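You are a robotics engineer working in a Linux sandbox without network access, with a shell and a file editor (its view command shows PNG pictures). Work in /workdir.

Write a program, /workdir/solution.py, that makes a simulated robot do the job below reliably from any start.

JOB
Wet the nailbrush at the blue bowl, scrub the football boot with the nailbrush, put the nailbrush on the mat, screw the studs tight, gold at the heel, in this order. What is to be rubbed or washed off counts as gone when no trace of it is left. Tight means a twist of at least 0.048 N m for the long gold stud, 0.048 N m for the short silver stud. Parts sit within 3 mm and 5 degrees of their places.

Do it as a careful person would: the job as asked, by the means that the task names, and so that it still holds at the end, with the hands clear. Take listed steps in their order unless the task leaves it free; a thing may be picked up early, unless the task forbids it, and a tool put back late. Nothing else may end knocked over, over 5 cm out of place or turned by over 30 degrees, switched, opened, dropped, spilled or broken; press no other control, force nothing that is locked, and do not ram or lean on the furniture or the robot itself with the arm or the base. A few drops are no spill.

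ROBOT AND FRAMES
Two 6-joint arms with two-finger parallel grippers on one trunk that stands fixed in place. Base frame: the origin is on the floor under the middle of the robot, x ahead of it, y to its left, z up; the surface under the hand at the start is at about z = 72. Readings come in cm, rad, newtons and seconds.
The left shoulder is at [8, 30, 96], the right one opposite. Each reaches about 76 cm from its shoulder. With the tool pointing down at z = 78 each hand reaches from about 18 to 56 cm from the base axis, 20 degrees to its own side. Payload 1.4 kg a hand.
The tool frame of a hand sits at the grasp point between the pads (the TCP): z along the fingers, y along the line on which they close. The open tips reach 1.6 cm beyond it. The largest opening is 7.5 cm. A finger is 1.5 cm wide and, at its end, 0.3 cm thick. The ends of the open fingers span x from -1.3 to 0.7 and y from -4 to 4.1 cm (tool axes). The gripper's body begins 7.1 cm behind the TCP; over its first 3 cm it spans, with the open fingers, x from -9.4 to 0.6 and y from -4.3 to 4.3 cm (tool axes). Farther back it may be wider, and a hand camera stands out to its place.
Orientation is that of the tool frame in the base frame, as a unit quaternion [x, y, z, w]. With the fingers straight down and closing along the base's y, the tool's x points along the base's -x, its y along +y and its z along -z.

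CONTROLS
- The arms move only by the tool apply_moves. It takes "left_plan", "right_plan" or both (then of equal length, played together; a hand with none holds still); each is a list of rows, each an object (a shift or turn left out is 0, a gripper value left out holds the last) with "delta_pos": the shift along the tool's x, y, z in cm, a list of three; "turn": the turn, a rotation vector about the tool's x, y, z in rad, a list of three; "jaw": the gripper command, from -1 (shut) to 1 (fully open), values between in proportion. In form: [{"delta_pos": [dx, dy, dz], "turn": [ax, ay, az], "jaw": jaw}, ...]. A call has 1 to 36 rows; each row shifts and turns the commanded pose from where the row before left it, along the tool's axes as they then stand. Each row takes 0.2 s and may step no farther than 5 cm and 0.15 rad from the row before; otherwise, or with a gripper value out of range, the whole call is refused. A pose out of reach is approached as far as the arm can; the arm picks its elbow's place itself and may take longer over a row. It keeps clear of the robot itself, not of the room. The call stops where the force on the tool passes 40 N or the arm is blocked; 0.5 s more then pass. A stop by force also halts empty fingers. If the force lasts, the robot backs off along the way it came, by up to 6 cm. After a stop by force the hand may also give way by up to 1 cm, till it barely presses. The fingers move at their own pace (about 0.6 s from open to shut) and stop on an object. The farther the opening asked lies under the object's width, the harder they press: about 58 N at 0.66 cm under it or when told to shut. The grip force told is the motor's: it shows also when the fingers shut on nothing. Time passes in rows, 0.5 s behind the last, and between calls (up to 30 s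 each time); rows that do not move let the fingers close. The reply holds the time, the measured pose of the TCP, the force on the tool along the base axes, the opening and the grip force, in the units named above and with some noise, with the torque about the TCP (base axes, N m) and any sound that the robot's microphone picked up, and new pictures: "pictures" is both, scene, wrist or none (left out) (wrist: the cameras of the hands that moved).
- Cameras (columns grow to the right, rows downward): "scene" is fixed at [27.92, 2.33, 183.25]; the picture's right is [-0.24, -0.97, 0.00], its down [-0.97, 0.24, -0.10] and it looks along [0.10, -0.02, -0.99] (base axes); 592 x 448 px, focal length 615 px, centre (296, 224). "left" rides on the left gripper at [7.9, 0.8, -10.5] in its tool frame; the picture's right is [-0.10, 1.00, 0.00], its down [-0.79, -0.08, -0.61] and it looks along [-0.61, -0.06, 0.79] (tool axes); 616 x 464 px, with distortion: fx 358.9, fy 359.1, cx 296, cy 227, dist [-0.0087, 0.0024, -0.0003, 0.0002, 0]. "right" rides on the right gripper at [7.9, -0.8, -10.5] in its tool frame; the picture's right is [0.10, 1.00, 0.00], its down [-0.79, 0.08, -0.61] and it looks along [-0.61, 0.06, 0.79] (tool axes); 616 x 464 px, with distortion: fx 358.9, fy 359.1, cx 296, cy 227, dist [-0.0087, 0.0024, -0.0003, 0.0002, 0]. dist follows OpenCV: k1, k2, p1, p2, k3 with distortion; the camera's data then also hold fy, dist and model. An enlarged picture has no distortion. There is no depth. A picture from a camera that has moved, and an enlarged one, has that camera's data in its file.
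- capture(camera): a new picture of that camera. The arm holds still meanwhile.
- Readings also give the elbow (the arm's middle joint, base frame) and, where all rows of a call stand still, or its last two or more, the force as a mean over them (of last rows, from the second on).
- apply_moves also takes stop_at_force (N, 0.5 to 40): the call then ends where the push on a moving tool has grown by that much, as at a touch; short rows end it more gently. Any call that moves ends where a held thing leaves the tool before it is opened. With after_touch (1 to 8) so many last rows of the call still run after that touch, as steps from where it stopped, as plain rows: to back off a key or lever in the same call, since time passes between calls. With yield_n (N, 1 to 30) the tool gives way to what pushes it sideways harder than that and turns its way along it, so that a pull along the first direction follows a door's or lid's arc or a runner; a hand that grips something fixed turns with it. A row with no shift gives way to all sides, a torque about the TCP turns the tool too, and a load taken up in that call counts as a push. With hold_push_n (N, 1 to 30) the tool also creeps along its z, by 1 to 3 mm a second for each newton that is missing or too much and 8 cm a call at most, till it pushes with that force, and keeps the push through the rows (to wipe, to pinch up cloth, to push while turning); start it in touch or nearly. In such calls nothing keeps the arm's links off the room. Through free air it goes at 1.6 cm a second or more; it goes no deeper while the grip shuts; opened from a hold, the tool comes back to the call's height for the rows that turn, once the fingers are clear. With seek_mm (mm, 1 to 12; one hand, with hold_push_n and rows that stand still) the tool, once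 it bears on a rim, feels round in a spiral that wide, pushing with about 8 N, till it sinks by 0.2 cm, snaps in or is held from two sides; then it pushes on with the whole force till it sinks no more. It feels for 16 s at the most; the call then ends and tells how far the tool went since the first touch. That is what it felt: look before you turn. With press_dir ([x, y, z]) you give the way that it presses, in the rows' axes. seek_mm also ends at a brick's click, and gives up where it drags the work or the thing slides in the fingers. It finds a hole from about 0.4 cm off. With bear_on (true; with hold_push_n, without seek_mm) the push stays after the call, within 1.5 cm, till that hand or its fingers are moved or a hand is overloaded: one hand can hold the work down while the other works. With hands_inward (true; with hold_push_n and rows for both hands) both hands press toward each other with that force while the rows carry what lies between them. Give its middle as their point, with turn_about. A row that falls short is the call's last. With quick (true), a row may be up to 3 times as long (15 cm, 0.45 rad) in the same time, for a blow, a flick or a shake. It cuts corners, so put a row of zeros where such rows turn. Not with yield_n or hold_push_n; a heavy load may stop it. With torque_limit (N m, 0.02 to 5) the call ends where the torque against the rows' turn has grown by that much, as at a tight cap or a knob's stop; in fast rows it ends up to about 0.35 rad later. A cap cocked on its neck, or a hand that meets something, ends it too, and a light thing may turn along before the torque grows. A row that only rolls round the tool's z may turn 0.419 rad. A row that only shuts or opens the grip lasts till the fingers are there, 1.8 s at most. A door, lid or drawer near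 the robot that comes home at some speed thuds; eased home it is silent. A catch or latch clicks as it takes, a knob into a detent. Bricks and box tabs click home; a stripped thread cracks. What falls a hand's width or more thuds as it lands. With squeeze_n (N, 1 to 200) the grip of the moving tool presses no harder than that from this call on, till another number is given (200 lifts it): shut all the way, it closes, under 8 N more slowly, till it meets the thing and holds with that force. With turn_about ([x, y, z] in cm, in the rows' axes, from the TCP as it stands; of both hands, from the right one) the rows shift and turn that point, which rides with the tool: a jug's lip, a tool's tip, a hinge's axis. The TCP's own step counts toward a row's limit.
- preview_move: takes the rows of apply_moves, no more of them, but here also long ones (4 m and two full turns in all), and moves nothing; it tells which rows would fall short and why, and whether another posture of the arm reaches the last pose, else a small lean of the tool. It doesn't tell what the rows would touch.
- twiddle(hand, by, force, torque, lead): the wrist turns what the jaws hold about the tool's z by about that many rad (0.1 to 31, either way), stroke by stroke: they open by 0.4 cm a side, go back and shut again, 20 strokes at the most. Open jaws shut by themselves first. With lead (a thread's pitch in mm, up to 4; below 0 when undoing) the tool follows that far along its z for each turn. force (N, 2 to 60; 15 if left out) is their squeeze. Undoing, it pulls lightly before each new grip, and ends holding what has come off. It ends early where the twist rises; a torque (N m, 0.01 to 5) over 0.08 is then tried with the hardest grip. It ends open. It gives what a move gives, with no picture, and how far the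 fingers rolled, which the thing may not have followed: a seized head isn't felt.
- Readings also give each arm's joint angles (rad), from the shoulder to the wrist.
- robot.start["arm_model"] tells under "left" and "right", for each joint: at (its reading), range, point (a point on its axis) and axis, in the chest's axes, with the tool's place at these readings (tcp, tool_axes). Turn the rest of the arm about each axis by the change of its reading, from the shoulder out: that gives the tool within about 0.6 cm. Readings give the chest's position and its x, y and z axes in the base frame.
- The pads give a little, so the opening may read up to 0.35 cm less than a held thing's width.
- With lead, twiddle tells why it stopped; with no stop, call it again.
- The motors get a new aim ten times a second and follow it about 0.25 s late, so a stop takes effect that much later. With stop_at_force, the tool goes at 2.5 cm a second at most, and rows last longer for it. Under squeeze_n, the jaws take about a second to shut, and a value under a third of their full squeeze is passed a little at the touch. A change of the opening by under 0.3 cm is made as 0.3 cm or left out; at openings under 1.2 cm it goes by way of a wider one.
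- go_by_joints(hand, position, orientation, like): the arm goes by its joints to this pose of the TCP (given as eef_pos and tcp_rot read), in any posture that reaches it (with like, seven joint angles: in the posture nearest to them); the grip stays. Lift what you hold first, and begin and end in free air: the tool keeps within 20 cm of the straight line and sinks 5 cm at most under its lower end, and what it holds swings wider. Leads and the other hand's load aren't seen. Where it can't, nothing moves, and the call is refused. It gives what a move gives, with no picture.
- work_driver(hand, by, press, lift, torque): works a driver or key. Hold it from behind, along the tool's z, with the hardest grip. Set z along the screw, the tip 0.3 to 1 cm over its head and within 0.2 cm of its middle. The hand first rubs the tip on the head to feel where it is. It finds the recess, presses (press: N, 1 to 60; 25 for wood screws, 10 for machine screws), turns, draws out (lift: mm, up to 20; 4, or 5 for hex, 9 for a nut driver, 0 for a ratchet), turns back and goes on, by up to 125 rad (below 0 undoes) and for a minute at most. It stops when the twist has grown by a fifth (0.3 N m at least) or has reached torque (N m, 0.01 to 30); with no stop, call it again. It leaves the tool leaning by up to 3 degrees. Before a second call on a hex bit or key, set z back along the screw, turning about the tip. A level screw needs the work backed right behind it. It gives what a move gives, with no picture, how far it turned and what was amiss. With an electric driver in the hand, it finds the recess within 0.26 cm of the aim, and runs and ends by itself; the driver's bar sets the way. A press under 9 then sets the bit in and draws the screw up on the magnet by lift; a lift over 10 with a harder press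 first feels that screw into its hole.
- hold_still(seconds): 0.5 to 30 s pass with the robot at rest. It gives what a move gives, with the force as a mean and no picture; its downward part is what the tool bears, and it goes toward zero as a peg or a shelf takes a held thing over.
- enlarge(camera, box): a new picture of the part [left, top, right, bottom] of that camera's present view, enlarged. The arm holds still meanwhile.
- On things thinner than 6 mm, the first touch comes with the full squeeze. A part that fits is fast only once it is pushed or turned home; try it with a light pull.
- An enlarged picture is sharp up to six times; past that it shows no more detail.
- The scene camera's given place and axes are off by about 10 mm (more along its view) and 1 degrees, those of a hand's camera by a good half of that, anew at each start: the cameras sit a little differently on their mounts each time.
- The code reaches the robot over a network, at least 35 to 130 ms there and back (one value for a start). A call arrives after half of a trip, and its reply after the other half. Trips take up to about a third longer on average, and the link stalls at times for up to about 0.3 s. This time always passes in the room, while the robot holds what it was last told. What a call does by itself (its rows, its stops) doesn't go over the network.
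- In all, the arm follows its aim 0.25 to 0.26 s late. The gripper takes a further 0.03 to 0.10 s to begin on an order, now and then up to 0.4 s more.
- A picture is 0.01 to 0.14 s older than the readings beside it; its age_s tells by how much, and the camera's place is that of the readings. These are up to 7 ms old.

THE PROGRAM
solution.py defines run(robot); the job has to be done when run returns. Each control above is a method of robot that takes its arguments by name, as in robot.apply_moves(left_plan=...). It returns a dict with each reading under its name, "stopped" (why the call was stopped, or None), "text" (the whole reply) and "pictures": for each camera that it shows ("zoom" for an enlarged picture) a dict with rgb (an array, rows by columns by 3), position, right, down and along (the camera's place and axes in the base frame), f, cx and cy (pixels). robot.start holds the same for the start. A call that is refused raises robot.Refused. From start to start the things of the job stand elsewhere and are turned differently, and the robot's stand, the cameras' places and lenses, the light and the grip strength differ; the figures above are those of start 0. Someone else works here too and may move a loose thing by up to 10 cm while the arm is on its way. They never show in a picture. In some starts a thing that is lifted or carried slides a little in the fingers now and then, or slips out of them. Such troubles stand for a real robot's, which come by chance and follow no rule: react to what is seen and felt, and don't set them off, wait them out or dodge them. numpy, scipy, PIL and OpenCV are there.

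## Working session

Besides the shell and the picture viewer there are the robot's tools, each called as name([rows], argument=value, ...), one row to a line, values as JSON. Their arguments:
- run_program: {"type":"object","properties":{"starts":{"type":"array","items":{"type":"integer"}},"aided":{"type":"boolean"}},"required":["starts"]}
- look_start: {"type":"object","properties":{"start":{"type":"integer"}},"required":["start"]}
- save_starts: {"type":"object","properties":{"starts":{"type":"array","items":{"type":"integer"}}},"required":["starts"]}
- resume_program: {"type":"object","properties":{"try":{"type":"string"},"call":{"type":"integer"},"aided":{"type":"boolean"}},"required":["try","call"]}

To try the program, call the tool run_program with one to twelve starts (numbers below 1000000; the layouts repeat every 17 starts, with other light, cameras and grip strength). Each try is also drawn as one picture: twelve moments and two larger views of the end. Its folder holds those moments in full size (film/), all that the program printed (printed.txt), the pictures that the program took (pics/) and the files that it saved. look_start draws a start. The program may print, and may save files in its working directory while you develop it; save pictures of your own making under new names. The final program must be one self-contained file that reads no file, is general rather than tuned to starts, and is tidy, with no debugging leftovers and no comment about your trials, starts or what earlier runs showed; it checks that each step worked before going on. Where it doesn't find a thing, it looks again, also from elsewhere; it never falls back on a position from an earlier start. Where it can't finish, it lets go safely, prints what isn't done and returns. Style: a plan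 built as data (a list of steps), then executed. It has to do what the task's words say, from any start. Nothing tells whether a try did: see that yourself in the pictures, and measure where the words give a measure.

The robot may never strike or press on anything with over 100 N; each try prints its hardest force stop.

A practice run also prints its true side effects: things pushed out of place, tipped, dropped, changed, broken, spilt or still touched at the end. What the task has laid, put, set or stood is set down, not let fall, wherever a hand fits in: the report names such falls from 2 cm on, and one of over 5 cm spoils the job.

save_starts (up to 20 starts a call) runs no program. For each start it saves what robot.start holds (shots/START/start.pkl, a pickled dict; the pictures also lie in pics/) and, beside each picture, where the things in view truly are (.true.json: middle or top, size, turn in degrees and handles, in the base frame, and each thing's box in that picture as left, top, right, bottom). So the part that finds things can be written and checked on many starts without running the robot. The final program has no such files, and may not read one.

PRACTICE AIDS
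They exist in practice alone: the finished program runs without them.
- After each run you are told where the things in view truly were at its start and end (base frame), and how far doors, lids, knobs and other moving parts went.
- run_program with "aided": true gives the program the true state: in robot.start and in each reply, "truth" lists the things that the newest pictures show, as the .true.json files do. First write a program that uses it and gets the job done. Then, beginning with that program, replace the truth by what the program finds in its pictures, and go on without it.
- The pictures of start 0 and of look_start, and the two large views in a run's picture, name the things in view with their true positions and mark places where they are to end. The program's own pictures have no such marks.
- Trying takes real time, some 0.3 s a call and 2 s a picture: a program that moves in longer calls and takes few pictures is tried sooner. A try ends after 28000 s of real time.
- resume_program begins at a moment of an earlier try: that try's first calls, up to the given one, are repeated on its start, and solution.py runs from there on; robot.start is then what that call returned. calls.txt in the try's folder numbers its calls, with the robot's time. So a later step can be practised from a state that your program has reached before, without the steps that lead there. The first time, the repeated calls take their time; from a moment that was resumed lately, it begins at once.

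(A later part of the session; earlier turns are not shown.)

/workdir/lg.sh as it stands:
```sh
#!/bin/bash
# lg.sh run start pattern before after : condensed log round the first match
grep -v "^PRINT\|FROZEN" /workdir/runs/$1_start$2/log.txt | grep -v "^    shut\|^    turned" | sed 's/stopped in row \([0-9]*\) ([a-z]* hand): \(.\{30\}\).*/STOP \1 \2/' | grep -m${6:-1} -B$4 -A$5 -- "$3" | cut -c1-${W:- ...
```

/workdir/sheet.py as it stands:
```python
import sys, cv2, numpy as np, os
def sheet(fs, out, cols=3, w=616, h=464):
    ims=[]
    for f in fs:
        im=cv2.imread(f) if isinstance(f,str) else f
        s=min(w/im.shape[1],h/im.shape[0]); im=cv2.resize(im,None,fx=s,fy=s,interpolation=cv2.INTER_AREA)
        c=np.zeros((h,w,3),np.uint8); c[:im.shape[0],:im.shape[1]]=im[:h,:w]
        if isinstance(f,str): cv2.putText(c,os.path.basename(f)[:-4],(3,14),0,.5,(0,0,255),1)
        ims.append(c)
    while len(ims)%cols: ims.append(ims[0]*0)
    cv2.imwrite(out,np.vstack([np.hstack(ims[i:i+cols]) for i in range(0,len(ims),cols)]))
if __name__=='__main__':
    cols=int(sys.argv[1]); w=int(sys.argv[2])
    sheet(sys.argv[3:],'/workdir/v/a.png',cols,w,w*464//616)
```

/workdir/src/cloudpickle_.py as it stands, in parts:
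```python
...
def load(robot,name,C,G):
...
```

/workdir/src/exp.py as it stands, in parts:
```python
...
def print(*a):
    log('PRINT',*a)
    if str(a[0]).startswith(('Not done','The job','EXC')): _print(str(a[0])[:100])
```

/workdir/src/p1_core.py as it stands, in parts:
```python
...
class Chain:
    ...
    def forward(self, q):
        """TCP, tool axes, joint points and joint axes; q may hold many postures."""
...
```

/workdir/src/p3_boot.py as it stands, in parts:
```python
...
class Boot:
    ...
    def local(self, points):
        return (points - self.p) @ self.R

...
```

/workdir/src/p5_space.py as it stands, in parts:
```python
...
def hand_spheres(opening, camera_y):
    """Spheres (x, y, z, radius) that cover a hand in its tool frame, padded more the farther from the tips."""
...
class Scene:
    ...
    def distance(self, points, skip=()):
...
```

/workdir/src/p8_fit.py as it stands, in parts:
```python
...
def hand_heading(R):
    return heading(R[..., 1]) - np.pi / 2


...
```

View /workdir/runs/024_start60/film.png

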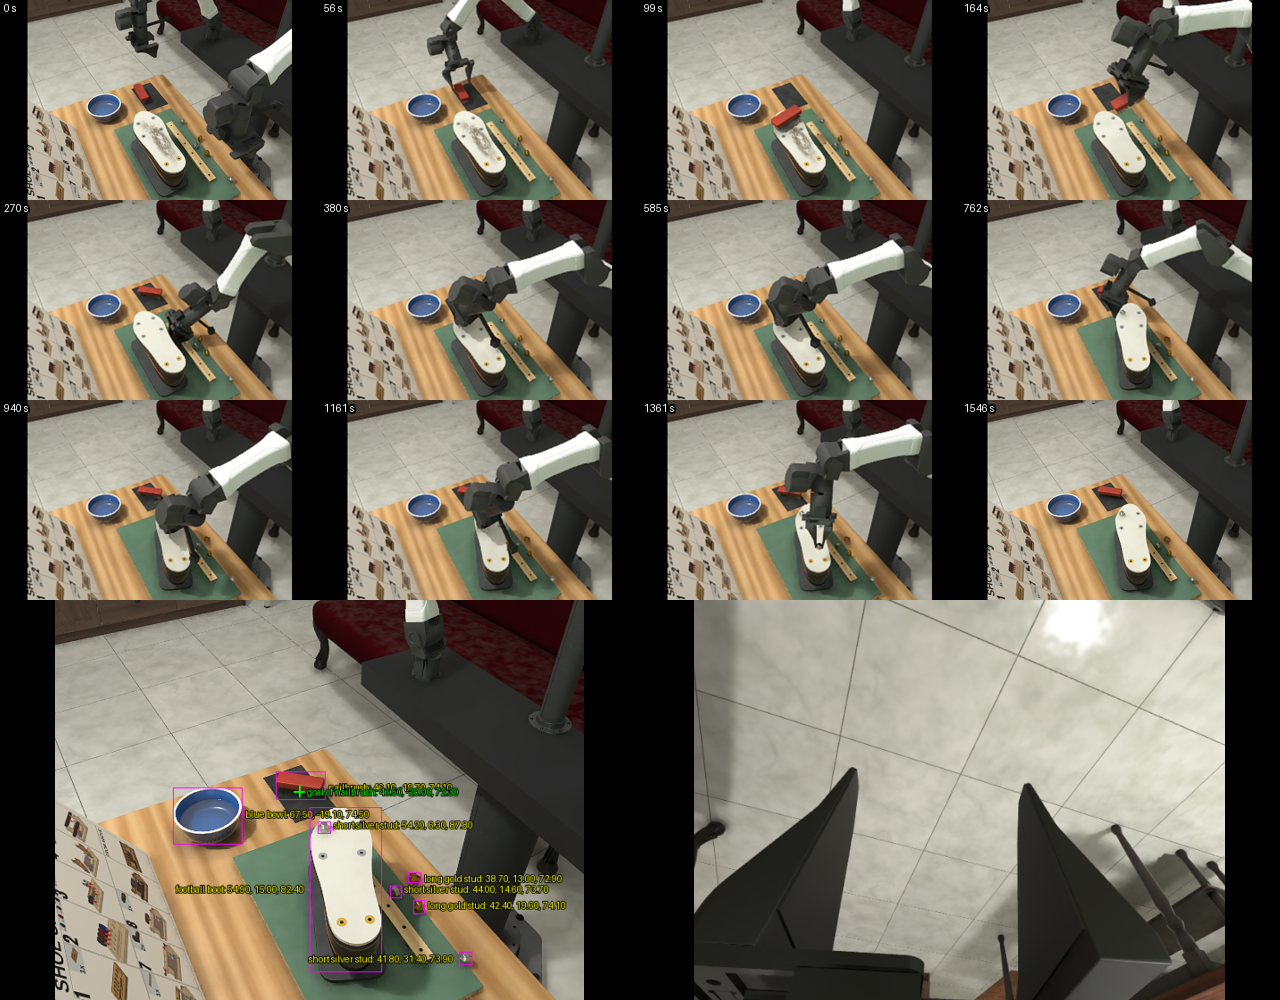

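```bash
cd /workdir; grep "DONE\|FAILED\|TROUBLE" runs/024_start61/log.txt | head -18 | cut -c1-200; echo; ./lg.sh 024 61 "TROUBLE" 8 8 1; python3 sheet.py 2 600 runs/024_start54/film/09*.png runs/024_start54/film/11*.png
```

```text
DONE find the boot, the bowl, the brush and the mat t 4.6 cpu 2
DONE calibrate the left hand t 27.8 cpu 3
DONE calibrate the right hand t 47.7 cpu 4
DONE wet the brush at the bowl t 88.2 cpu 6
DONE scrub the boot t 219.0 cpu 9
DONE put the brush on the mat t 270.8 cpu 13
DONE calibrate the left hand for the studs t 303.2 cpu 15
DONE screw a silver stud tight in the far toe socket t 780.0 cpu 30
DONE screw a silver stud tight in the near toe socket t 1086.8 cpu 38
DONE screw a silver stud tight in the far middle socket t 1496.7 cpu 47
TROUBLE Trouble('the left arm cannot reach there') ['screw_in:470', 'start_thread:369', 'follow:203', 'aims:193']
TROUBLE Trouble('the left arm did not get there') ['screw_in:470', 'start_thread:346', 'travel:161']
TROUBLE Trouble('the left arm did not get there') ['screw_in:470', 'start_thread:346', 'travel:161']
TROUBLE Trouble('the left arm did not get there') ['screw_in:470', 'start_thread:346', 'travel:161']
TROUBLE Trouble('the left arm did not get there') ['screw_in:470', 'start_thread:346', 'travel:161']
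TROUBLE Trouble('the left arm did not get there') ['screw_in:470', 'start_thread:346', 'travel:161']
FAILED screw a silver stud tight in the near middle socket t 1722.0 cpu 61
TROUBLE Trouble('the left arm did not get there') ['screw_in:470', 'start_thread:346', 'travel:161']

   seat 168 0.33 [56.71  6.38 86.54] [0.34 0.16 0.14]
    ! 917 apply_moves None stops so far: 1, the hardest at 40 N
    ! 918 apply_moves None stops so far: 1, the hardest at 40 N
    ! 919 apply_moves None stops so far: 1, the hardest at 40 N
    ! 920 apply_moves None stops so far: 1, the hardest at 40 N
    ! 921 apply_moves None stops so far: 1, the hardest at 40 N
   see 169 s 0.50 mid [56.84  6.42 87.44] t0 y37 in [ 0.06 -0.01  1.3 ] lean 40 | ver stud [57.2, 6.1, 87.4] y37.0 t0
   seat 170 0.33 [56.74  6.37 86.6 ] [0.37 0.15 0.2 ]
TROUBLE Trouble('the left arm cannot reach there') ['screw_in:470', 'start_thread:369', 'follow:203', 'aims:193']
   see 171 s 0.50 mid [56.84  6.42 87.44] t0 y37 in [ 0.06 -0.01  1.3 ] lean 40 | ver stud [57.2, 6.1, 87.4] y37.0 t0
t1696 #923 start_thread 3
    ! 924 apply_moves None stops so far: 1, the hardest at 40 N
   RESYNC left aim [0.66 0.98 0.57 1.28 2.24 1.24] q [0.62 1.05 0.65 1.22 2.22 1.24]
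    ! 925 go_by_joints None stops so far: 1, the hardest at 40 N
    ! 926 apply_moves None stops so far: 1, the hardest at 40 N
   RESYNC left aim [0.66 0.98 0.57 1.28 2.24 1.22] q [0.62 1.06 0.64 1.24 2.22 1.24]
    ! 927 go_by_joints None stops so far: 1, the hardest at 40 N
```

```bash
cd /workdir; grep -n "^64[0-9]\|^65[0-3]" runs/024_start54/calls.txt | cut -c1-200 | head -14; ./lg.sh 024 54 "did not get" 6 1 1; ./lg.sh 024 54 "survey" 0 22 1 | grep "exa\|take?"
```

```text
640:640 1301.3 s apply_moves
641:641 1302.8 s apply_moves
642:642 1304.7 s apply_moves
643:643 1305.9 s apply_moves
644:644 1309.4 s apply_moves
645:645 1310.8 s apply_moves
646:646 1311.6 s go_by_joints
647:647 1312.7 s apply_moves
648:648 1314.0 s apply_moves
649:649 1315.4 s apply_moves
650:650 1316.2 s go_by_joints
651:651 1317.3 s apply_moves
652:652 1318.9 s apply_moves
653:653 1319.8 s go_by_joints
    ! 652 apply_moves None stops so far: 2, the hardest at 40 N
   RESYNC left aim [0.68 0.95 1.33 0.71 1.9  2.05] q [0.7  0.86 1.3  0.72 1.92 2.04]
    ! 653 go_by_joints None stops so far: 2, the hardest at 40 N
    ! 654 apply_moves None stops so far: 2, the hardest at 40 N
   RESYNC left aim [0.68 0.95 1.33 0.71 1.9  2.05] q [0.7  0.86 1.3  0.72 1.92 2.04]
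    ! 655 go_by_joints None stops so far: 2, the hardest at 40 N
TROUBLE Trouble('the left arm did not get there') ['screw_in:468', 'fetch:331', 'take_stud:267', 'travel:161']
   take? s [ -1.88 -15.05 -12.6 ] t35 9.19 2.55 in [-0.5  -0.    1.35] lean 46 yaw 75
   exa 33 g 0.33 mid [39.89  9.12 73.81] t3 y36 in [-7.12 -7.39 14.63] lean -16 | old stud [40.5, 8.6, 74.1] y-23.0 t0
   exa 34 g 0.38 mid [33.18 24.98 73.91] t109 y-76 in [-2.9   9.26 15.91] lean -128 | old stud [33.5, 24.5, 73.8] y-76.0 t109
   exa 35 s 0.35 mid [34.69 31.21 74.11] t2 y8 in [-5.11 15.21 15.02] lean -16 | ver stud [35.3, 30.7, 73.9] y-113.0 t0
   exa 36 s 0.40 mid [34.81  2.71 73.8 ] t40 y-132 in [ -1.46 -13.02  16.42] lean -57 | ver stud [35.4, 2.2, 73.8] y48.0 t41
   exa 37 s 0.40 mid [38.88 19.86 73.94] t37 y-5 in [-7.58  3.39 14.39] lean 19 | ver stud [39.5, 19.3, 73.9] y62.0 t37
   exa 38 s 0.19 mid [47.15  0.79 74.62] t40 y122 in [-24.22  -6.51  17.32] lean -31 | ver stud [48.4, -1.2, 73.9] y-46.0 t0
   exa 39 s 0.20 mid [22.15 17.28 73.32] t36 y-95 in [  5.09 -12.11  14.39] lean 38 | old stud [33.5, 24.5, 73.8] y-76.0 t109
   exa 40 s 0.25 mid [ 36.87 -14.46  73.68] t35 y-92 in [ -6.34 -21.13  14.29] lean -4 | ver stud [35.4, 2.2, 73.8] y48.0 t41
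   exa 41 s 0.29 mid [48.3  -0.97 73.08] t1 y14 in [-14.72  -5.55  13.62] lean -7 | ver stud [48.4, -1.2, 73.9] y-46.0 t0
   exa 42 s 0.14 mid [45.74  3.11 73.59] t3 y34 in [-11.32  -2.09  13.6 ] lean -11 | ver stud [48.4, -1.2, 73.9] y-46.0 t0
   take? s [-14.97  16.72 -12.57] t2 0.71 3.1 in [ 0.22 -0.    1.32] lean 42 yaw -52
   take? s [-15.05 -11.77 -12.63] t40 2.93 3.1 in [0.22 0.   1.32] lean 35 yaw -169
   take? s [-10.85   5.35 -12.57] t37 7.63 2.55 in [0.22 0.   1.32] lean 67 yaw -3
   take? s [ -1.58 -15.55 -12.57] t1 2.31 3.1 in [-0.15  0.    1.35] lean 50 yaw 44
   exa 43 s 0.40 mid [35.06 31.14 73.58] t0 y8 in [1.52 0.41 3.5 ] lean 39 | ver stud [35.3, 30.7, 73.9] y-113.0 t0
   take? s [-14.6   16.64 -12.57] t0 0.75 3.1 in [0.22 0.   1.32] lean 45 yaw -52
   take? s [-15.05 -11.77 -12.63] t40 2.93 3.1 in [0.22 0.   1.32] lean 35 yaw -169
   take? s [-10.85   5.35 -12.57] t37 7.63 2.55 in [0.22 0.   1.32] lean 67 yaw -3
   take? s [ -1.58 -15.55 -12.57] t1 2.31 3.1 in [-0.15  0.    1.35] lean 50 yaw 44
```

```bash
cd /workdir; sed -i '/stops so far: [0-9], the hardest at [0-9]* N$/{/None/d}' runs/024_*/log.txt; W=150 ./lg.sh 024 61 "force on" 12 12 1 | cut -c1-150; ls runs/024_start61/film | tr '\n' ' '; python3 sheet.py 4 400 runs/024_start61/film/0[89]*.png runs/024_start61/film/1*.png runs/024_start54/film/0[89]*.png runs/024_start54/film/1*.png
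```

```text
    pulled t1131 at [62.9   6.15 87.67] yaw -74.2 open 1.60 grip 32.9 F [-10.27  -0.21  -3.37] M [-0.08, -0.13, 0.01]  
   see 103 s 0.48 mid [62.91  6.11 87.54] t1 y-74 in [ 0.3  -0.    1.43] lean 55 | ver stud [63.5, 6.2, 87.3] y47.0 t0
t1136 #584 run_down 2
   see 104 s 0.43 mid [62.96  6.34 87.38] t0 y-74 in [1.91 0.18 2.84] lean 52 | ver stud [63.5, 6.2, 87.3] y46.0 t0
   see 105 s 0.47 mid [62.83  6.24 87.43] t0 y-74 in [ 0.3  -0.12  1.28] lean 53 | ver stud [63.5, 6.2, 87.3] y46.0 t0
   see 106 s 0.49 mid [62.95  6.16 87.53] t0 y-40 in [0.37 0.27 1.5 ] lean 53 | ver stud [63.5, 6.2, 87.3] y20.0 t0
   see 107 s 0.48 mid [62.82  6.21 87.27] t0 y-74 in [0.12 0.13 1.36] lean 52 | ver stud [63.5, 6.2, 87.3] y107.0 t0
   see 108 s 0.49 mid [62.9   6.21 87.32] t0 y-72 in [0.1  0.1  1.51] lean 53 | ver stud [63.5, 6.2, 87.2] y-132.0 t0
   see 109 s 0.51 mid [62.91  6.13 87.28] t0 y-74 in [0.26 0.01 1.46] lean 53 | ver stud [63.5, 6.2, 87.2] y-14.0 t0
   see 110 s 0.49 mid [62.92  6.19 87.24] t0 y-74 in [0.08 0.1  1.42] lean 52 | ver stud [63.5, 6.2, 87.1] y106.0 t0
   see 111 s 0.46 mid [62.92  6.19 87.17] t0 y-74 in [ 0.46 -0.11  1.45] lean 53 | ver stud [63.5, 6.2, 87.1] y-133.0 t0
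   see 112 s 0.46 mid [62.92  6.19 87.12] t0 y-74 in [ 0.21 -0.06  1.46] lean 53 | ver stud [63.5, 6.2, 87.0] y-14.0 t0
    ! 718 apply_moves STOP 2 the force on the tool passed i
   see 113 s 0.45 mid [63.04  6.26 87.15] t0 y-74 in [2.01 0.21 3.13] lean 52 | ver stud [63.6, 6.2, 87.0] y166.0 t0
   see 114 s 0.46 mid [62.95  6.24 87.07] t0 y-74 in [ 0.25 -0.04  1.46] lean 52 | ver stud [63.6, 6.2, 87.0] y166.0 t0
   see 115 s 0.46 mid [62.94  6.13 87.1 ] t0 y-41 in [0.4  0.21 1.69] lean 53 | ver stud [63.6, 6.2, 87.0] y139.0 t0
    ! 748 apply_moves STOP 10 the torque grew by the amount 
   see 116 s 0.40 mid [63.    6.31 86.96] t0 y-68 in [2.13 0.17 2.93] lean 52 | ver stud [63.6, 6.1, 86.9] y-128.0 t0
   see 117 s 0.41 mid [63.    6.25 87.  ] t0 y-68 in [ 0.42 -0.12  1.63] lean 53 | ver stud [63.6, 6.1, 86.9] y-128.0 t0
DONE screw a silver stud tight in the far middle socket t 1496.7 cpu 47
   take? s [-22.64  21.49 -13.54] t89 7.00 3.1 in [-0.15 -0.    1.35] lean 64 yaw -64
t1497 #763 take_stud 3.1
   exa 118 s 0.36 mid [36.35 30.64 72.99] t90 y27 in [-1.33 -0.18  3.72] lean 65 | ver stud [37.4, 30.5, 72.8] y27.0 t90
   see 119 s 0.53 mid [36.35 30.75 73.02] t90 y27 in [-0.06  0.06  1.5 ] lean 65 | ver stud [37.4, 30.5, 72.8] y27.0 t90
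   see 120 s 0.52 mid [36.35 30.73 73.02] t90 y27 in [-0.05 -0.    1.5 ] lean 65 | ver stud [37.4, 30.5, 72.8] y27.0 t90
00_0s.png 01_62s.png 02_114s.png 03_199s.png 04_325s.png 05_503s.png 06_770s.png 07_951s.png 08_1173s.png 09_1446s.png 10_1779s.png 11_2058s.png 
```

View /workdir/v/a.png

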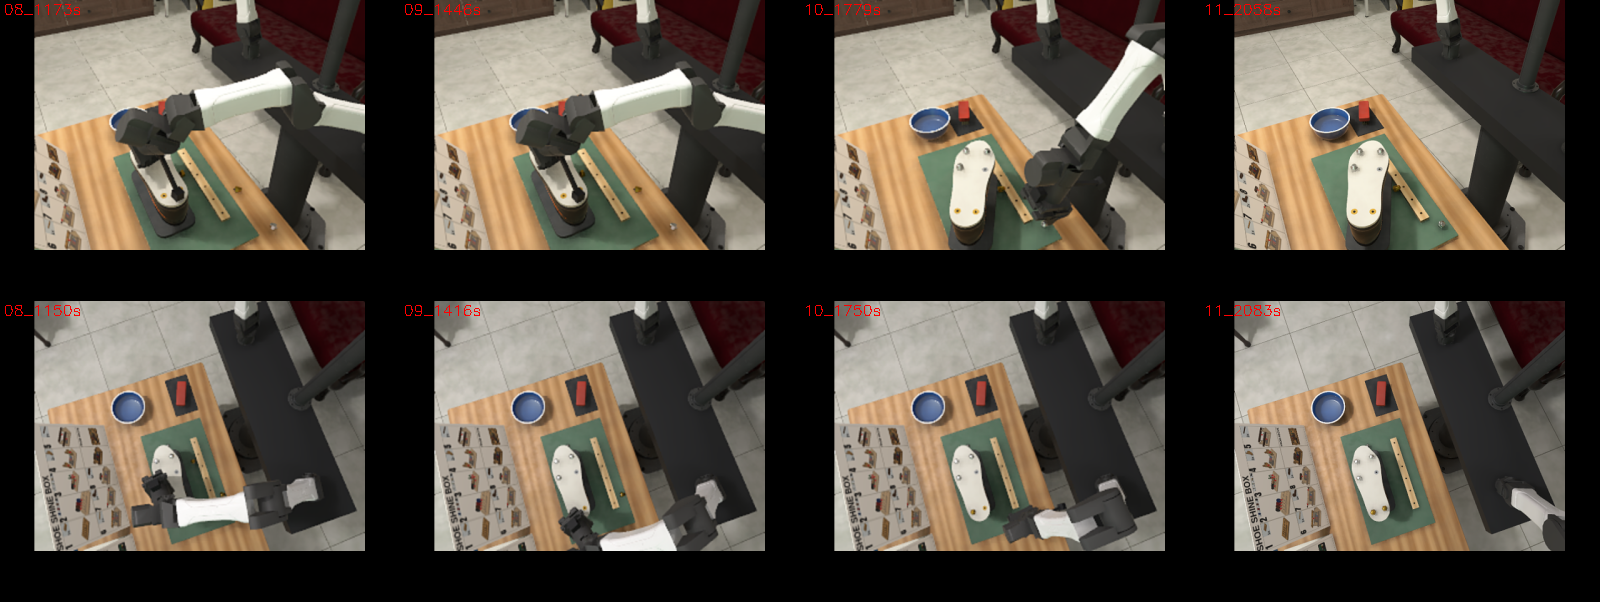

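```bash
cd /workdir; W=170 ./lg.sh 024 61 "start_thread 3" 2 80 1 | grep -v "^   seat" | awk '!(/^   see/ && ++n%4) {print}' | head -44 | cut -c1-160;  grep -v RESYNC runs/024_start61/log.txt | grep -A12 "FAILED screw a silver" | head -14 | cut -c1-170
```

```text
    taken t1555 at [43.2  27.25 73.56] yaw -3.0 open 1.83 grip 29.9 F [ 0.73  0.25 -0.06] M [-0.03, -0.02, -0.04]  ['stops so far: 1, the hardest at 40 N']
t1557 #813 start_thread 3
   see 135 s 0.47 mid [56.73  6.23 87.48] t0 y64 in [ 0.07 -0.    1.28] lean 45 | ver stud [57.3, 6.1, 87.4] y64.0 t0
    first turn 36 -86 t1575 at [56.7   6.06 87.24] yaw -85.6 open 1.83 grip 31.1 F [-10.1   0.1   1.2] M [0.13, 0.13, 0.06]  ['stops so far: 1, the hardest at 4
    pulled t1577 at [56.69  6.07 87.31] yaw -87.0 open 1.83 grip 30.4 F [-10.93   0.45  -2.92] M [-0.13, -0.12, 0.03]  ['stops so far: 1, the hardest at 40 N']
   see 142 s 0.48 mid [56.79  6.4  87.45] t0 y60 in [ 0.08 -0.01  1.27] lean 45 | ver stud [57.3, 6.1, 87.4] y60.0 t0
    first turn 36 -86 t1613 at [56.69  6.06 87.22] yaw -85.9 open 1.83 grip 30.5 F [-8.9  1.1 -0.5] M [0.1, 0.1, 0.09]  ['stops so far: 1, the hardest at 40 N']
    pulled t1614 at [56.71  6.08 87.25] yaw -87.2 open 1.83 grip 31.0 F [-11.05   0.53  -3.19] M [-0.09, -0.17, 0.02]  ['stops so far: 1, the hardest at 40 N']
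   see 149 s 0.49 mid [56.76  6.31 87.44] t0 y60 in [ 0.07 -0.01  1.26] lean 43 | ver stud [57.3, 6.1, 87.4] y60.0 t0
    first turn 36 -86 t1628 at [56.7   6.06 87.22] yaw -86.2 open 1.83 grip 30.5 F [-12.2   1.1   0. ] M [0.04, 0.0, 0.05]  ['stops so far: 1, the hardest at 40
    pulled t1630 at [56.77  6.06 87.28] yaw -87.3 open 1.83 grip 29.8 F [-10.62   1.05  -3.34] M [-0.12, -0.15, 0.02]  ['stops so far: 1, the hardest at 40 N']
   see 156 s 0.51 mid [56.74  6.3  87.43] t0 y53 in [ 0.04 -0.01  1.27] lean 41 | ver stud [57.2, 6.1, 87.4] y53.0 t0
    first turn 36 -86 t1671 at [56.75  6.09 87.26] yaw -86.0 open 1.60 grip 31.2 F [-9.4  2.   0.3] M [0.09, 0.09, 0.08]  ['stops so far: 1, the hardest at 40 N
    pulled t1673 at [56.82  6.1  87.32] yaw -86.8 open 1.60 grip 30.5 F [-9.1   0.61 -2.91] M [-0.03, -0.04, 0.02]  ['stops so far: 1, the hardest at 40 N']
   see 163 s 0.52 mid [56.74  6.32 87.4 ] t0 y35 in [ 0.05 -0.01  1.29] lean 40 | ver stud [57.2, 6.1, 87.4] y35.0 t0
TROUBLE Trouble('the left arm cannot reach there') ['screw_in:470', 'start_thread:369', 'follow:203', 'aims:193']
   see 171 s 0.50 mid [56.84  6.42 87.44] t0 y37 in [ 0.06 -0.01  1.3 ] lean 40 | ver stud [57.2, 6.1, 87.4] y37.0 t0
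t1696 #923 start_thread 3
   RESYNC left aim [0.66 0.98 0.57 1.28 2.24 1.24] q [0.62 1.05 0.65 1.22 2.22 1.24]
   RESYNC left aim [0.66 0.98 0.57 1.28 2.24 1.22] q [0.62 1.06 0.64 1.24 2.22 1.24]
TROUBLE Trouble('the left arm did not get there') ['screw_in:470', 'start_thread:346', 'travel:161']
t1702 #928 start_thread 3
   RESYNC left aim [0.65 0.95 0.66 1.21 2.17 1.08] q [0.62 1.03 0.68 1.18 2.21 1.12]
   RESYNC left aim [0.65 0.95 0.63 1.23 2.17 1.08] q [0.62 1.03 0.69 1.18 2.2  1.11]
TROUBLE Trouble('the left arm did not get there') ['screw_in:470', 'start_thread:346', 'travel:161']
t1707 #933 start_thread 3
   RESYNC left aim [0.64 0.89 0.77 1.12 2.15 0.95] q [0.61 0.98 0.77 1.09 2.18 0.99]
   RESYNC left aim [0.64 0.89 0.74 1.15 2.15 0.95] q [0.61 0.98 0.77 1.1  2.15 0.98]
TROUBLE Trouble('the left arm did not get there') ['screw_in:470', 'start_thread:346', 'travel:161']
t1712 #938 start_thread 3
   RESYNC left aim [0.63 0.89 0.73 1.16 2.11 0.89] q [0.6  0.98 0.77 1.09 2.14 0.93]
   RESYNC left aim [0.63 0.89 0.73 1.16 2.11 0.89] q [0.6  0.98 0.77 1.09 2.13 0.92]
TROUBLE Trouble('the left arm did not get there') ['screw_in:470', 'start_thread:346', 'travel:161']
   see 175 s 0.51 mid [53.77  5.69 87.4 ] t0 y24 in [ 0.08 -0.02  1.47] lean 35 | ver stud [54.2, 5.6, 87.4] y25.0 t0
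t1717 #943 start_thread 3
   RESYNC left aim [0.62 0.88 0.74 1.14 2.09 0.83] q [0.6  0.98 0.77 1.08 2.12 0.86]
   RESYNC left aim [0.62 0.88 0.74 1.14 2.09 0.83] q [0.6  0.98 0.77 1.08 2.11 0.86]
TROUBLE Trouble('the left arm did not get there') ['screw_in:470', 'start_thread:346', 'travel:161']
FAILED screw a silver stud tight in the near middle socket t 1722.0 cpu 61
t1722 #948 start_thread 0
   RESYNC left aim [0.33 0.91 0.7  1.05 2.02 0.62] q [0.37 0.97 0.75 1.15 1.83 0.65]
   RESYNC left aim [0.33 0.91 0.7  1.05 2.05 0.62] q [0.37 0.97 0.75 1.15 1.83 0.65]
TROUBLE Trouble('the left arm did not get there') ['screw_in:470', 'start_thread:346', 'travel:161']
FAILED screw a silver stud tight in the near middle socket t 1722.0 cpu 61
FROZEN state11.pkl at call 947
   see 176 s 0.52 mid [53.74  5.69 87.38] t0 y22 in [ 0.08 -0.02  1.49] lean 34 | ver stud [54.2, 5.6, 87.4] y22.0 t0
t1722 #948 start_thread 0
TROUBLE Trouble('the left arm did not get there') ['screw_in:470', 'start_thread:346', 'travel:161']
   see 177 s 0.53 mid [54.47 12.93 87.29] t0 y17 in [ 0.15 -0.02  1.47] lean 19 | ver stud [55.0, 12.8, 87.4] y18.0 t0
   lay [-16.    18.   -12.57] t0
t1728 #953 lay_stud
    ! 954 apply_moves stopped in row 16 (left hand): the arm was blocked; the commanded pose is now the measured one stops so far: 2, the hardest at 40 N / stopped in row
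TROUBLE Stopped('stopped in row 16 (left hand): the arm was blocked; the commanded pose is now the measured one') ['screw_in:468', 'fetch:320', 'lay_stud:301', 'travel:15
   see 178 s 0.44 mid [50.42 15.1  87.07] t17 y-77 in [-0.11 -0.    1.3 ] lean 34 | ver stud [51.2, 15.1, 87.2] y-77.0 t17
t1738 #957 start_thread 0
TROUBLE Trouble('the left arm did not get there') ['screw_in:470', 'start_thread:346', 'travel:161']
--
```

```bash
cd /workdir; sed -i "s/  \['stops so far[^]]*\]//" runs/024_*/log.txt; ./lg.sh 024 61 "start_thread 3" 3 32 1 | cut -c1-140; grep -h -A1 pulled runs/024_*/log.txt | grep -v "^--" | paste - - | wc -l
```

```text
   see 129 s 0.58 mid [43.28 27.24 73.67] t35 y31 in [ 0.11 -0.01  1.22] lean 45 | ver stud [44.2, 27.1, 73.8] y31.0 t35
    taken t1555 at [43.2  27.25 73.56] yaw -3.0 open 1.83 grip 29.9 F [ 0.73  0.25 -0.06] M [-0.03, -0.02, -0.04]
   see 130 s 0.46 mid [43.27 27.31 76.35] t36 y31 in [ 0.09 -0.    1.26] lean 45 | ver stud [44.1, 27.2, 76.5] y31.0 t35
t1557 #813 start_thread 3
   see 131 s 0.49 mid [55.46  5.2  91.11] t1 y64 in [ 0.09 -0.01  1.26] lean 45 | ver stud [56.1, 4.9, 91.2] y64.0 t1
   seat 132 0.43 [56.6   6.42 86.33] [ 0.23  0.2  -0.07]
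   see 133 s 0.49 mid [56.18  6.45 87.48] t1 y64 in [ 0.08 -0.    1.27] lean 45 | ver stud [56.7, 6.3, 87.4] y64.0 t1
   seat 134 0.35 [56.88  6.32 86.51] [0.51 0.1  0.11]
   see 135 s 0.47 mid [56.73  6.23 87.48] t0 y64 in [ 0.07 -0.    1.28] lean 45 | ver stud [57.3, 6.1, 87.4] y64.0 t0
   seat 136 0.34 [56.79  6.26 86.58] [0.42 0.04 0.18]
    first turn 36 -86 t1575 at [56.7   6.06 87.24] yaw -85.6 open 1.83 grip 31.1 F [-10.1   0.1   1.2] M [0.13, 0.13, 0.06]
    pulled t1577 at [56.69  6.07 87.31] yaw -87.0 open 1.83 grip 30.4 F [-10.93   0.45  -2.92] M [-0.13, -0.12, 0.03]
   see 137 s 0.48 mid [56.69  5.99 87.44] t1 y-59 in [ 0.07 -0.01  1.28] lean 45 | ver stud [57.3, 6.1, 87.3] y-59.0 t0
   see 138 s 0.49 mid [56.76  6.29 87.47] t0 y63 in [ 0.09 -0.    1.26] lean 45 | ver stud [57.3, 6.1, 87.4] y63.0 t0
   seat 139 0.34 [56.61  6.2  86.62] [ 0.24 -0.02  0.22]
   see 140 s 0.49 mid [56.76  6.31 87.43] t1 y62 in [ 0.08 -0.01  1.26] lean 45 | ver stud [57.3, 6.1, 87.4] y62.0 t0
   seat 141 0.34 [56.56  6.2  86.6 ] [ 0.19 -0.02  0.2 ]
   see 142 s 0.48 mid [56.79  6.4  87.45] t0 y60 in [ 0.08 -0.01  1.27] lean 45 | ver stud [57.3, 6.1, 87.4] y60.0 t0
   seat 143 0.34 [56.58  6.29 86.62] [0.21 0.07 0.22]
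   see 144 s 0.48 mid [56.76  6.39 87.41] t1 y61 in [ 0.06 -0.01  1.25] lean 44 | ver stud [57.3, 6.1, 87.4] y61.0 t0
   seat 145 0.34 [56.57  6.28 86.58] [0.2  0.06 0.18]
   see 146 s 0.47 mid [56.69  6.23 87.44] t0 y60 in [ 0.05 -0.01  1.25] lean 44 | ver stud [57.3, 6.1, 87.4] y61.0 t0
   seat 147 0.33 [56.46  6.11 86.62] [ 0.09 -0.11  0.22]
    first turn 36 -86 t1613 at [56.69  6.06 87.22] yaw -85.9 open 1.83 grip 30.5 F [-8.9  1.1 -0.5] M [0.1, 0.1, 0.09]
    pulled t1614 at [56.71  6.08 87.25] yaw -87.2 open 1.83 grip 31.0 F [-11.05   0.53  -3.19] M [-0.09, -0.17, 0.02]
   see 148 s 0.49 mid [56.71  6.   87.42] t1 y-62 in [ 0.05 -0.01  1.26] lean 44 | ver stud [57.3, 6.1, 87.3] y-61.0 t0
   see 149 s 0.49 mid [56.76  6.31 87.44] t0 y60 in [ 0.07 -0.01  1.26] lean 43 | ver stud [57.3, 6.1, 87.4] y60.0 t0
   seat 150 0.34 [56.58  6.2  86.62] [ 0.2  -0.02  0.22]
    first turn 36 -86 t1628 at [56.7   6.06 87.22] yaw -86.2 open 1.83 grip 30.5 F [-12.2   1.1   0. ] M [0.04, 0.0, 0.05]
    pulled t1630 at [56.77  6.06 87.28] yaw -87.3 open 1.83 grip 29.8 F [-10.62   1.05  -3.34] M [-0.12, -0.15, 0.02]
   see 151 s 0.48 mid [56.77  5.99 87.44] t1 y-64 in [ 0.06 -0.01  1.25] lean 43 | ver stud [57.3, 6.1, 87.3] y-64.0 t0
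   see 152 s 0.50 mid [56.78  6.32 87.45] t0 y57 in [ 0.08 -0.01  1.25] lean 43 | ver stud [57.3, 6.1, 87.4] y57.0 t0
   seat 153 0.34 [56.63  6.24 86.61] [0.26 0.02 0.21]
   see 154 s 0.50 mid [56.74  6.33 87.37] t0 y54 in [ 0.07 -0.01  1.26] lean 42 | ver stud [57.3, 6.1, 87.4] y54.0 t0
   seat 155 0.35 [56.58  6.24 86.54] [0.21 0.02 0.14]
   see 156 s 0.51 mid [56.74  6.3  87.43] t0 y53 in [ 0.04 -0.01  1.27] lean 41 | ver stud [57.2, 6.1, 87.4] y53.0 t0
65
```

```bash
cd /workdir; cat src/off.py | head -40; cat > /tmp/a.py <<'EOF'
exec(open('/workdir/src/off.py').read())
import cloudpickle_ as cp
J=cp.load(None,'/workdir/runs/024_start54/state10.pkl',Worker,globals()); L=J.left; sc=J.scene
for q in (np.array([0.7,0.86,1.3,0.72,1.92,2.04]),np.array([0.68,0.95,1.33,0.71,1.9,2.05])):
    p,R,P,A=L.chain.forward(q+L.error[:6]); o=L.error[6:9]
    print('tcp',sc.boot.local(p+o),'yaw',hand_heading(R)/DEG,'z',R[:,2]); print(sc.boot.local(P+o))
    pts=np.array([P[2]+(P[3]-P[2])*t for t in np.linspace(0,1,6)]+[(P[3]+P[4])/2,P[4]])+o; print(sc.distance(pts))
    sp=hand_spheres(2.55,L.mount[0][1]); d=sc.distance(p+o+sp[:,:3]@R.T,sc.studs[:0])-sp[:,3]; i=np.argsort(d)[:4]; print(np.c_[sp[i],d[i]])
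print((P-p)@R); print(L.chain.range)
EOF
python3 /tmp/a.py; ./lg.sh 024 54 "start_thread 2" 14 0 1 | cut -c1-140; grep -n "take? s \[ -1" runs/024_start54/log.txt | head -8 | cut -c1-120
```

```text
import sys; sys.path.insert(0,'/workdir/src'); sys.path.insert(0,'/workdir')
import dev,pickle,json,glob,time; dev.load(globals())
from PIL import Image
from sheet import sheet
def pic(f):
    d=json.load(open(f[:-4]+'.json')); d['rgb']=np.array(Image.open(f).convert('RGB')); return d
def show(ims,cols=4,w=None,out='/workdir/v/a.png'):
    ims=[np.dstack([i]*3) if i.ndim==2 else i for i in ims]
    if w: ims=[cv2.resize(i,(w,w*i.shape[0]//i.shape[1]),interpolation=cv2.INTER_AREA) for i in ims]
    H=max(i.shape[0] for i in ims); W=max(i.shape[1] for i in ims)
    ims=[np.pad(i,((0,H-i.shape[0]),(0,W-i.shape[1]),(0,0))) for i in ims]
    while len(ims)%cols: ims.append(0*ims[0])
    Image.fromarray(np.vstack([np.hstack(ims[i:i+cols]) for i in range(0,len(ims),cols)]).astype(np.uint8)).save(out)
def draw(view,stud,sk=None,crop=1.7,size=380):
    P,A,L=stud.edges(view.p)
    if sk is not None: k=sk.visible(P); P,A=P[k],A[k]
    c=view.pixels(stud.middle); s=view.scale(stud.middle)*crop; z=size/2/s
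    M=np.array([[z,0,size/2-z*c[0]],[0,z,size/2-z*c[1]]])
    im=cv2.warpAffine((255*(view.rgb/255)**.7).astype(np.uint8),M,(size,size),flags=cv2.INTER_CUBIC)
    for a,b in zip(view.pixels(P-.03*A),view.pixels(P+.03*A)):
        cv2.line(im,tuple(((M@[*a,1])*16).astype(int)),tuple(((M@[*b,1])*16).astype(int)),(255,0,255),1,cv2.LINE_AA,4)
    cv2.putText(im,'%s %.2f t%.0f'%(stud.kind[0],stud.score,stud.tilt/DEG),(2,13),0,.45,(255,0,0),1)
    return im
def data(run):
    out=[]
    with open(run+'/data.pkl','rb') as f:
        while True:
            try: d=pickle.load(f)
            except EOFError: return out
            v=View.__new__(View); v.solids=hand_solids(d['pose'],d['opening']); v.__dict__.update(d['view']); v.rgb=cv2.imdecode(d.pop('png'),1); d['view']=v
            for k,b in d.items():
                if isinstance(b,dict) and 'score' in b:
                    C=Stud if 'kind' in b else Rings if 'radii' in b else Brush; o=C.__new__(C); o.__dict__.update(b); d[k]=o
            out.append(d)
def offline(n):
    class R: start=pickle.load(open('/workdir/shots/%d/start.pkl'%n,'rb'))
    T=pickle.load(open('/workdir/layouts.pkl','rb'))[n]; get=lambda k:[t for t in T if k in t['name']]
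    b=get('boot')[0]['centre']; sc=Scene(); sc.boot=sc.board=Boot([b[0],b[1],86.4],0)
    return sc,Arm(R,'left'),Arm(R,'right'),get
def station(n,C):
tcp [ -1.57 -17.3   -5.12] yaw 74.78285458990854 z [ 0.4   0.13 -0.91]
[[-43.67  15.74   5.35]
 [-42.15  14.43   9.44]
 [-26.88   1.38  26.58]
 [ -8.83 -14.04  18.08]
 [ -4.56 -17.69  11.85]
 [ -6.05 -14.75   7.7 ]]
[34.86 31.01 27.26 23.56 20.41 18.09 15.36 12.92]
[[-5.6  -1.35 -3.4   0.46 -0.8 ]
 [-8.6   1.35 -5.1   0.57 -0.79]
 [-5.6   1.35 -3.4   0.46 -0.48]
 [-8.6   1.17 -6.5   1.25 -0.39]]
tcp [ -2.88 -15.26 -10.5 ] yaw 75.76249877520262 z [ 0.31  0.19 -0.93]
[[-43.67  15.74   5.35]
 [-42.12  14.47   9.44]
 [-25.47   0.8   24.7 ]
 [ -8.03 -13.51  13.43]
 [ -4.25 -16.62   6.61]
 [ -6.17 -13.48   2.8 ]]
[32.46 28.26 24.2  20.03 16.34 13.49 10.69  7.77]
[[-8.6  -1.35 -5.1   0.57 -3.34]
 [-8.6  -1.17 -6.5   1.25 -3.25]
 [-5.8  -3.5  -6.5   1.25 -3.16]
 [-8.6  -4.55 -5.1   0.57 -2.98]]
[[-26.15  41.43 -21.79]
 [-26.23  38.6  -25.35]
 [-19.97  15.7  -36.91]
 [ -6.67  -1.08 -23.59]
 [ -2.69  -3.58 -16.63]
 [ -4.39  -0.   -13.1 ]]
[[-2.58  3.02]
 [-1.54  2.06]
 [ 0.03  3.05]
 [-1.54  1.54]
 [ 0.03  3.11]
 [-2.06  2.06]]
   take? s [-16.25 -17.65 -12.54] t41 0.46 3.1 in [ 0.22 -0.    1.32] lean 41 yaw -50
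t984 #491 take_stud 3.1
   exa 94 s 0.42 mid [33.37 -3.06 73.88] t34 y-41 in [ 0.35 -0.12  3.87] lean 31 | ver stud [33.6, -3.2, 73.8] y14.0 t35
   take? s [ -1.88 -15.05 -12.6 ] t35 9.19 2.55 in [-0.5  -0.    1.35] lean 46 yaw 75
   take? s [-16.52 -17.54 -12.6 ] t34 0.96 3.1 in [ 0.22 -0.    1.32] lean 44 yaw -76
t990 #496 take_stud 3.1
   exa 95 s 0.43 mid [33.36 -3.11 73.78] t34 y-41 in [ 0.31 -0.01  3.66] lean 44 | ver stud [33.6, -3.2, 73.8] y14.0 t35
   see 96 s 0.60 mid [33.38 -3.11 73.86] t34 y-41 in [ 0.16 -0.08  1.11] lean 44 | ver stud [33.6, -3.2, 73.8] y14.0 t35
   see 97 s 0.59 mid [33.29 -3.16 73.83] t34 y-41 in [0.23 0.07 1.21] lean 44 | ver stud [33.6, -3.2, 73.8] y14.0 t35
   see 98 s 0.59 mid [33.23 -3.18 73.8 ] t34 y-41 in [ 0.24 -0.07  1.22] lean 44 | ver stud [33.6, -3.2, 73.8] y14.0 t35
   see 99 s 0.58 mid [33.3  -3.12 73.8 ] t34 y-41 in [0.24 0.09 1.23] lean 44 | ver stud [33.6, -3.2, 73.8] y14.0 t35
   see 100 s 0.59 mid [33.18 -3.21 73.81] t34 y-41 in [ 0.25 -0.    1.23] lean 44 | ver stud [33.6, -3.2, 73.8] y14.0 t35
    taken t1019 at [33.22 -3.26 73.72] yaw -76.3 open 1.83 grip 30.4 F [-1.27  1.68 -0.16] M [-0.04, -0.06, -0.03]  
   see 101 s 0.50 mid [33.3  -2.98 76.51] t35 y-40 in [ 0.24 -0.    1.24] lean 44 | ver stud [33.5, -3.1, 76.5] y14.0 t35
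t1020 #527 start_thread 2
76:   take? s [ -1.58 -15.55 -12.57] t1 2.31 3.1 in [-0.15  0.    1.35] lean 50 yaw 44
84:   take? s [ -1.58 -15.55 -12.57] t1 2.31 3.1 in [-0.15  0.    1.35] lean 50 yaw 44
90:   take? s [ -1.58 -15.55 -12.57] t1 2.31 3.1 in [-0.15  0.    1.35] lean 50 yaw 44
157:   take? s [ -1.58 -15.55 -12.57] t1 2.31 3.1 in [-0.15  0.    1.35] lean 50 yaw 44
164:   take? s [ -1.75 -15.63 -12.57] t0 2.17 3.1 in [ 0.22 -0.    1.32] lean 50 yaw 44
169:   take? s [ -1.88 -15.05 -12.6 ] t35 9.19 2.55 in [-0.5  -0.    1.35] lean 46 yaw 75
235:   take? s [ -1.88 -15.05 -12.6 ] t35 9.19 2.55 in [-0.5  -0.    1.35] lean 46 yaw 75
245:   take? s [ -1.88 -15.05 -12.6 ] t35 9.19 2.55 in [-0.5  -0.    1.35] lean 46 yaw 75
```

```bash
cd /workdir; sed -n 158,169p runs/024_start54/log.txt | cut -c1-150; echo; ./lg.sh 024 58 "FAILED" 12 0 1 | cut -c1-150; echo; ./lg.sh 024 67 "held thing" 7 10 1 | cut -c1-150
```

```text
t617 #305 take_stud 3.1
   exa 65 s 0.48 mid [48.13 -1.05 74.09] t0 y14 in [ 1.37 -0.01  2.88] lean 50 | ver stud [48.4, -1.2, 73.9] y-46.0 t0
   see 66 s 0.24 mid [48.41 -1.44 73.63] t3 y7 in [ 0.26 -0.55  1.39] lean 49 | ver stud [48.2, -0.5, 73.8] y-44.0 t35
   see 67 s 0.25 mid [48.43 -1.46 73.62] t4 y7 in [ 0.32 -0.52  1.48] lean 56 | ver stud [48.3, -0.5, 73.8] y-45.0 t35
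   take? s [-15.05 -11.77 -12.63] t40 2.93 3.1 in [0.22 0.   1.32] lean 35 yaw -169
   take? s [-10.85   5.35 -12.57] t37 7.63 2.55 in [0.22 0.   1.32] lean 67 yaw -3
   take? s [ -1.75 -15.63 -12.57] t0 2.17 3.1 in [ 0.22 -0.    1.32] lean 50 yaw 44
t636 #322 take_stud 3.1
   exa 68 s 0.47 mid [48.   -0.46 74.06] t35 y135 in [1.94 0.48 3.23] lean 71 | ver stud [48.3, -0.5, 73.8] y-44.0 t35
   take? s [-15.05 -11.77 -12.63] t40 2.93 3.1 in [0.22 0.   1.32] lean 35 yaw -169
   take? s [-10.85   5.35 -12.57] t37 7.63 2.55 in [0.22 0.   1.32] lean 67 yaw -3
   take? s [ -1.88 -15.05 -12.6 ] t35 9.19 2.55 in [-0.5  -0.    1.35] lean 46 yaw 75

t1771 #983 take_stud 3.1
   exa 187 s 0.39 mid [27.34 35.06 73.09] t1 y-5 in [-0.12 -0.13  3.86] lean -14 | ver stud [28.8, 34.4, 73.0] y55.0 t180
   take? s [-21.29  15.52 -13.47] t1 1.03 3.1 in [0.22 0.   1.32] lean 45 yaw -65
t1777 #988 take_stud 3.1
   exa 188 s 0.37 mid [27.33 35.13 72.81] t179 y176 in [2.02 0.45 3.02] lean -135 | ver stud [28.8, 34.4, 73.0] y55.0 t180
   take? s [-21.3   15.58 -13.38] t179 7.63 3.1 in [0.22 0.   1.32] lean 166 yaw -4
t1784 #993 take_stud 3.1
   exa 189 s 0.38 mid [27.35 35.07 73.11] t1 y-5 in [ 0.   -0.22  3.9 ] lean -14 | ver stud [28.8, 34.4, 73.0] y55.0 t180
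   take? s [-21.27  15.53 -13.47] t1 1.02 3.1 in [ 0.22 -0.    1.32] lean 44 yaw -65
t1791 #998 take_stud 3.1
   exa 190 s 0.37 mid [27.29 35.11 72.81] t179 y-125 in [2.04 0.44 3.03] lean -135 | ver stud [28.8, 34.4, 73.0] y55.0 t180
TROUBLE Trouble('the stud cannot be brought upright') ['screw_in:468', 'fetch:332']
FAILED screw a silver stud tight in the near middle socket t 1798.0 cpu 104

DONE screw a silver stud tight in the near middle socket t 1829.6 cpu 76
   take? g [ -9.22  -0.89 -12.48] t110 7.75 3.1 in [ 0.22 -0.    1.32] lean 150 yaw 3
   take? g [-12.68   7.4  -12.17] t0 1.80 3.1 in [0.22 0.   1.32] lean 40 yaw -90
t1830 #886 take_stud 3.1
   exa 167 g 0.42 mid [38.17 26.61 74.11] t1 y29 in [ 1.87 -0.25  3.46] lean 40 | old stud [37.5, 26.5, 74.5] y-90.0 t0
   see 168 g 0.53 mid [38.19 26.71 74.17] t1 y30 in [0.28 0.02 1.29] lean 38 | old stud [37.5, 26.5, 74.5] y-90.0 t0
    taken t1847 at [38.37 26.67 74.19] yaw -91.4 open 2.58 grip 34.5 F [0.11 0.43 0.24] M [-0.01, 0.04, 0.01]  
    ! 900 apply_moves STOP 4 the held thing left the tool; 
TROUBLE Stopped('STOP 4 the held thing left the tool; 
TROUBLE Trouble('the stud left the hand') ['screw_in:468', 'fetch:317', 'feel_stud:253']
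t1851 #902 survey
   exa 169 g 0.32 mid [41.76 18.55 73.51] t110 y123 in [-9.2  -2.08 15.3 ] lean 101 | old stud [41.2, 18.3, 73.8] y-117.0 t109
   exa 170 g 0.39 mid [38.49 26.8  74.04] t0 y30 in [-6.68  6.44 15.17] lean -8 | old stud [37.7, 26.5, 74.5] y-90.0 t0
   take? g [ -9.22  -0.9  -12.49] t110 7.75 3.1 in [0.22 0.   1.32] lean 150 yaw 3
   take? g [-12.46   7.36 -12.17] t0 1.46 3.1 in [0.22 0.   1.32] lean 45 yaw -90
t1856 #907 take_stud 3.1
   exa 171 g 0.45 mid [38.46 26.59 74.17] t1 y30 in [1.87 0.13 3.15] lean 44 | old stud [37.7, 26.5, 74.5] y-90.0 t0
   see 172 g 0.51 mid [38.48 26.65 74.21] t1 y30 in [ 0.33 -0.2   1.33] lean 44 | old stud [37.7, 26.5, 74.5] y-90.0 t0
```

```bash
cd /workdir; d=runs/024_start58; e=runs/024_start54; python3 sheet.py 4 400 $d/fit187.jpg $d/fit188.jpg $e/fit065.jpg $e/fit066.jpg; ls $d/pics | grep zoom | sed -n '1,3p;370,378p' | tr '\n' ' '; ./lg.sh 024 62 "not where" 14 3 1 | cut -c1-170; ./lg.sh 024 56 "held thing" 3 6 1 | cut -c1-170
```

```text
012_zoom.json 012_zoom.png 016_zoom.json 374_zoom.png 379_zoom.json 379_zoom.png 380_zoom.json 380_zoom.png 383_zoom.json 383_zoom.png 386_zoom.json 386_zoom.png DONE find the boot, the bowl, the brush and the mat t 4.6 cpu 2
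DONE calibrate the left hand t 29.6 cpu 3
off [-1.88  0.08 -0.  ]
DONE calibrate the right hand t 54.4 cpu 5
off [-1.88  0.08 -0.  ]
t54 #32 locate right bowl
   fit 1 bowl 0.42 [ 48.6  -22.19  74.28] y-2 t0.4 moved [-0.31  0.33 -0.22] truth [51.3, -22.0, 74.5] y88.0 t0
t59 #35 locate right brush
   fit 2 brush 0.36 [ 32.07 -29.78  73.85] y15 t0.0 moved [-0.05 -0.05 -0.  ] truth [34.8, -30.1, 74.1] y14.0 t0
t62 #37 take_brush right
   fit 3 brush 0.33 [ 32.43 -30.21  73.83] y16 t0.0 moved [ 0.36 -0.44 -0.02] truth [34.8, -30.1, 74.1] y14.0 t0
TROUBLE Trouble('the brush is not where it was') ['wet_brush:349', 'hold_brush:340', 'take_brush:298']
t67 #39 locate right bowl
   fit 4 bowl 0.43 [ 48.79 -22.19  74.31] y-0 t0.4 moved [-0.22 -0.   -0.19] truth [51.3, -22.0, 74.5] y88.0 t0
t72 #42 locate right brush
   fit 20 brush 0.59 [49.03  6.36 90.93] y30 t0.6 moved [ 0.01 -0.01  0.  ] truth [49.6, 6.1, 91.0] y30.0 t1
   fit 21 brush 0.53 [48.84 14.4  90.13] y-0 t1.5 moved [-0.   -0.02  0.  ] truth [49.2, 14.2, 90.1] y0.0 t2
   fit 22 brush 0.53 [49.09 14.19 90.31] y-0 t0.4 moved [-0.   -0.01 -0.  ] truth [49.3, 14.0, 90.3] y0.0 t1
    ! 88 apply_moves STOP 6 the held thing left the tool; 
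TROUBLE Stopped('STOP 6 the held thing left the tool; 
t169 #90 scrub_round left 3.0
TROUBLE Trouble('the brush left the hand') ['scrub:416', 'scrub_round:391', 'hold_brush:323', 'feel_brush:278']
t169 #91 scrub_round left 3.0
t170 #92 locate left brush
TROUBLE Trouble('there is no free way for the left arm') ['scrub:416', 'scrub_round:391', 'hold_brush:336', 'locate:120', 'visit:107', 'travel:156', 'route:148']
```

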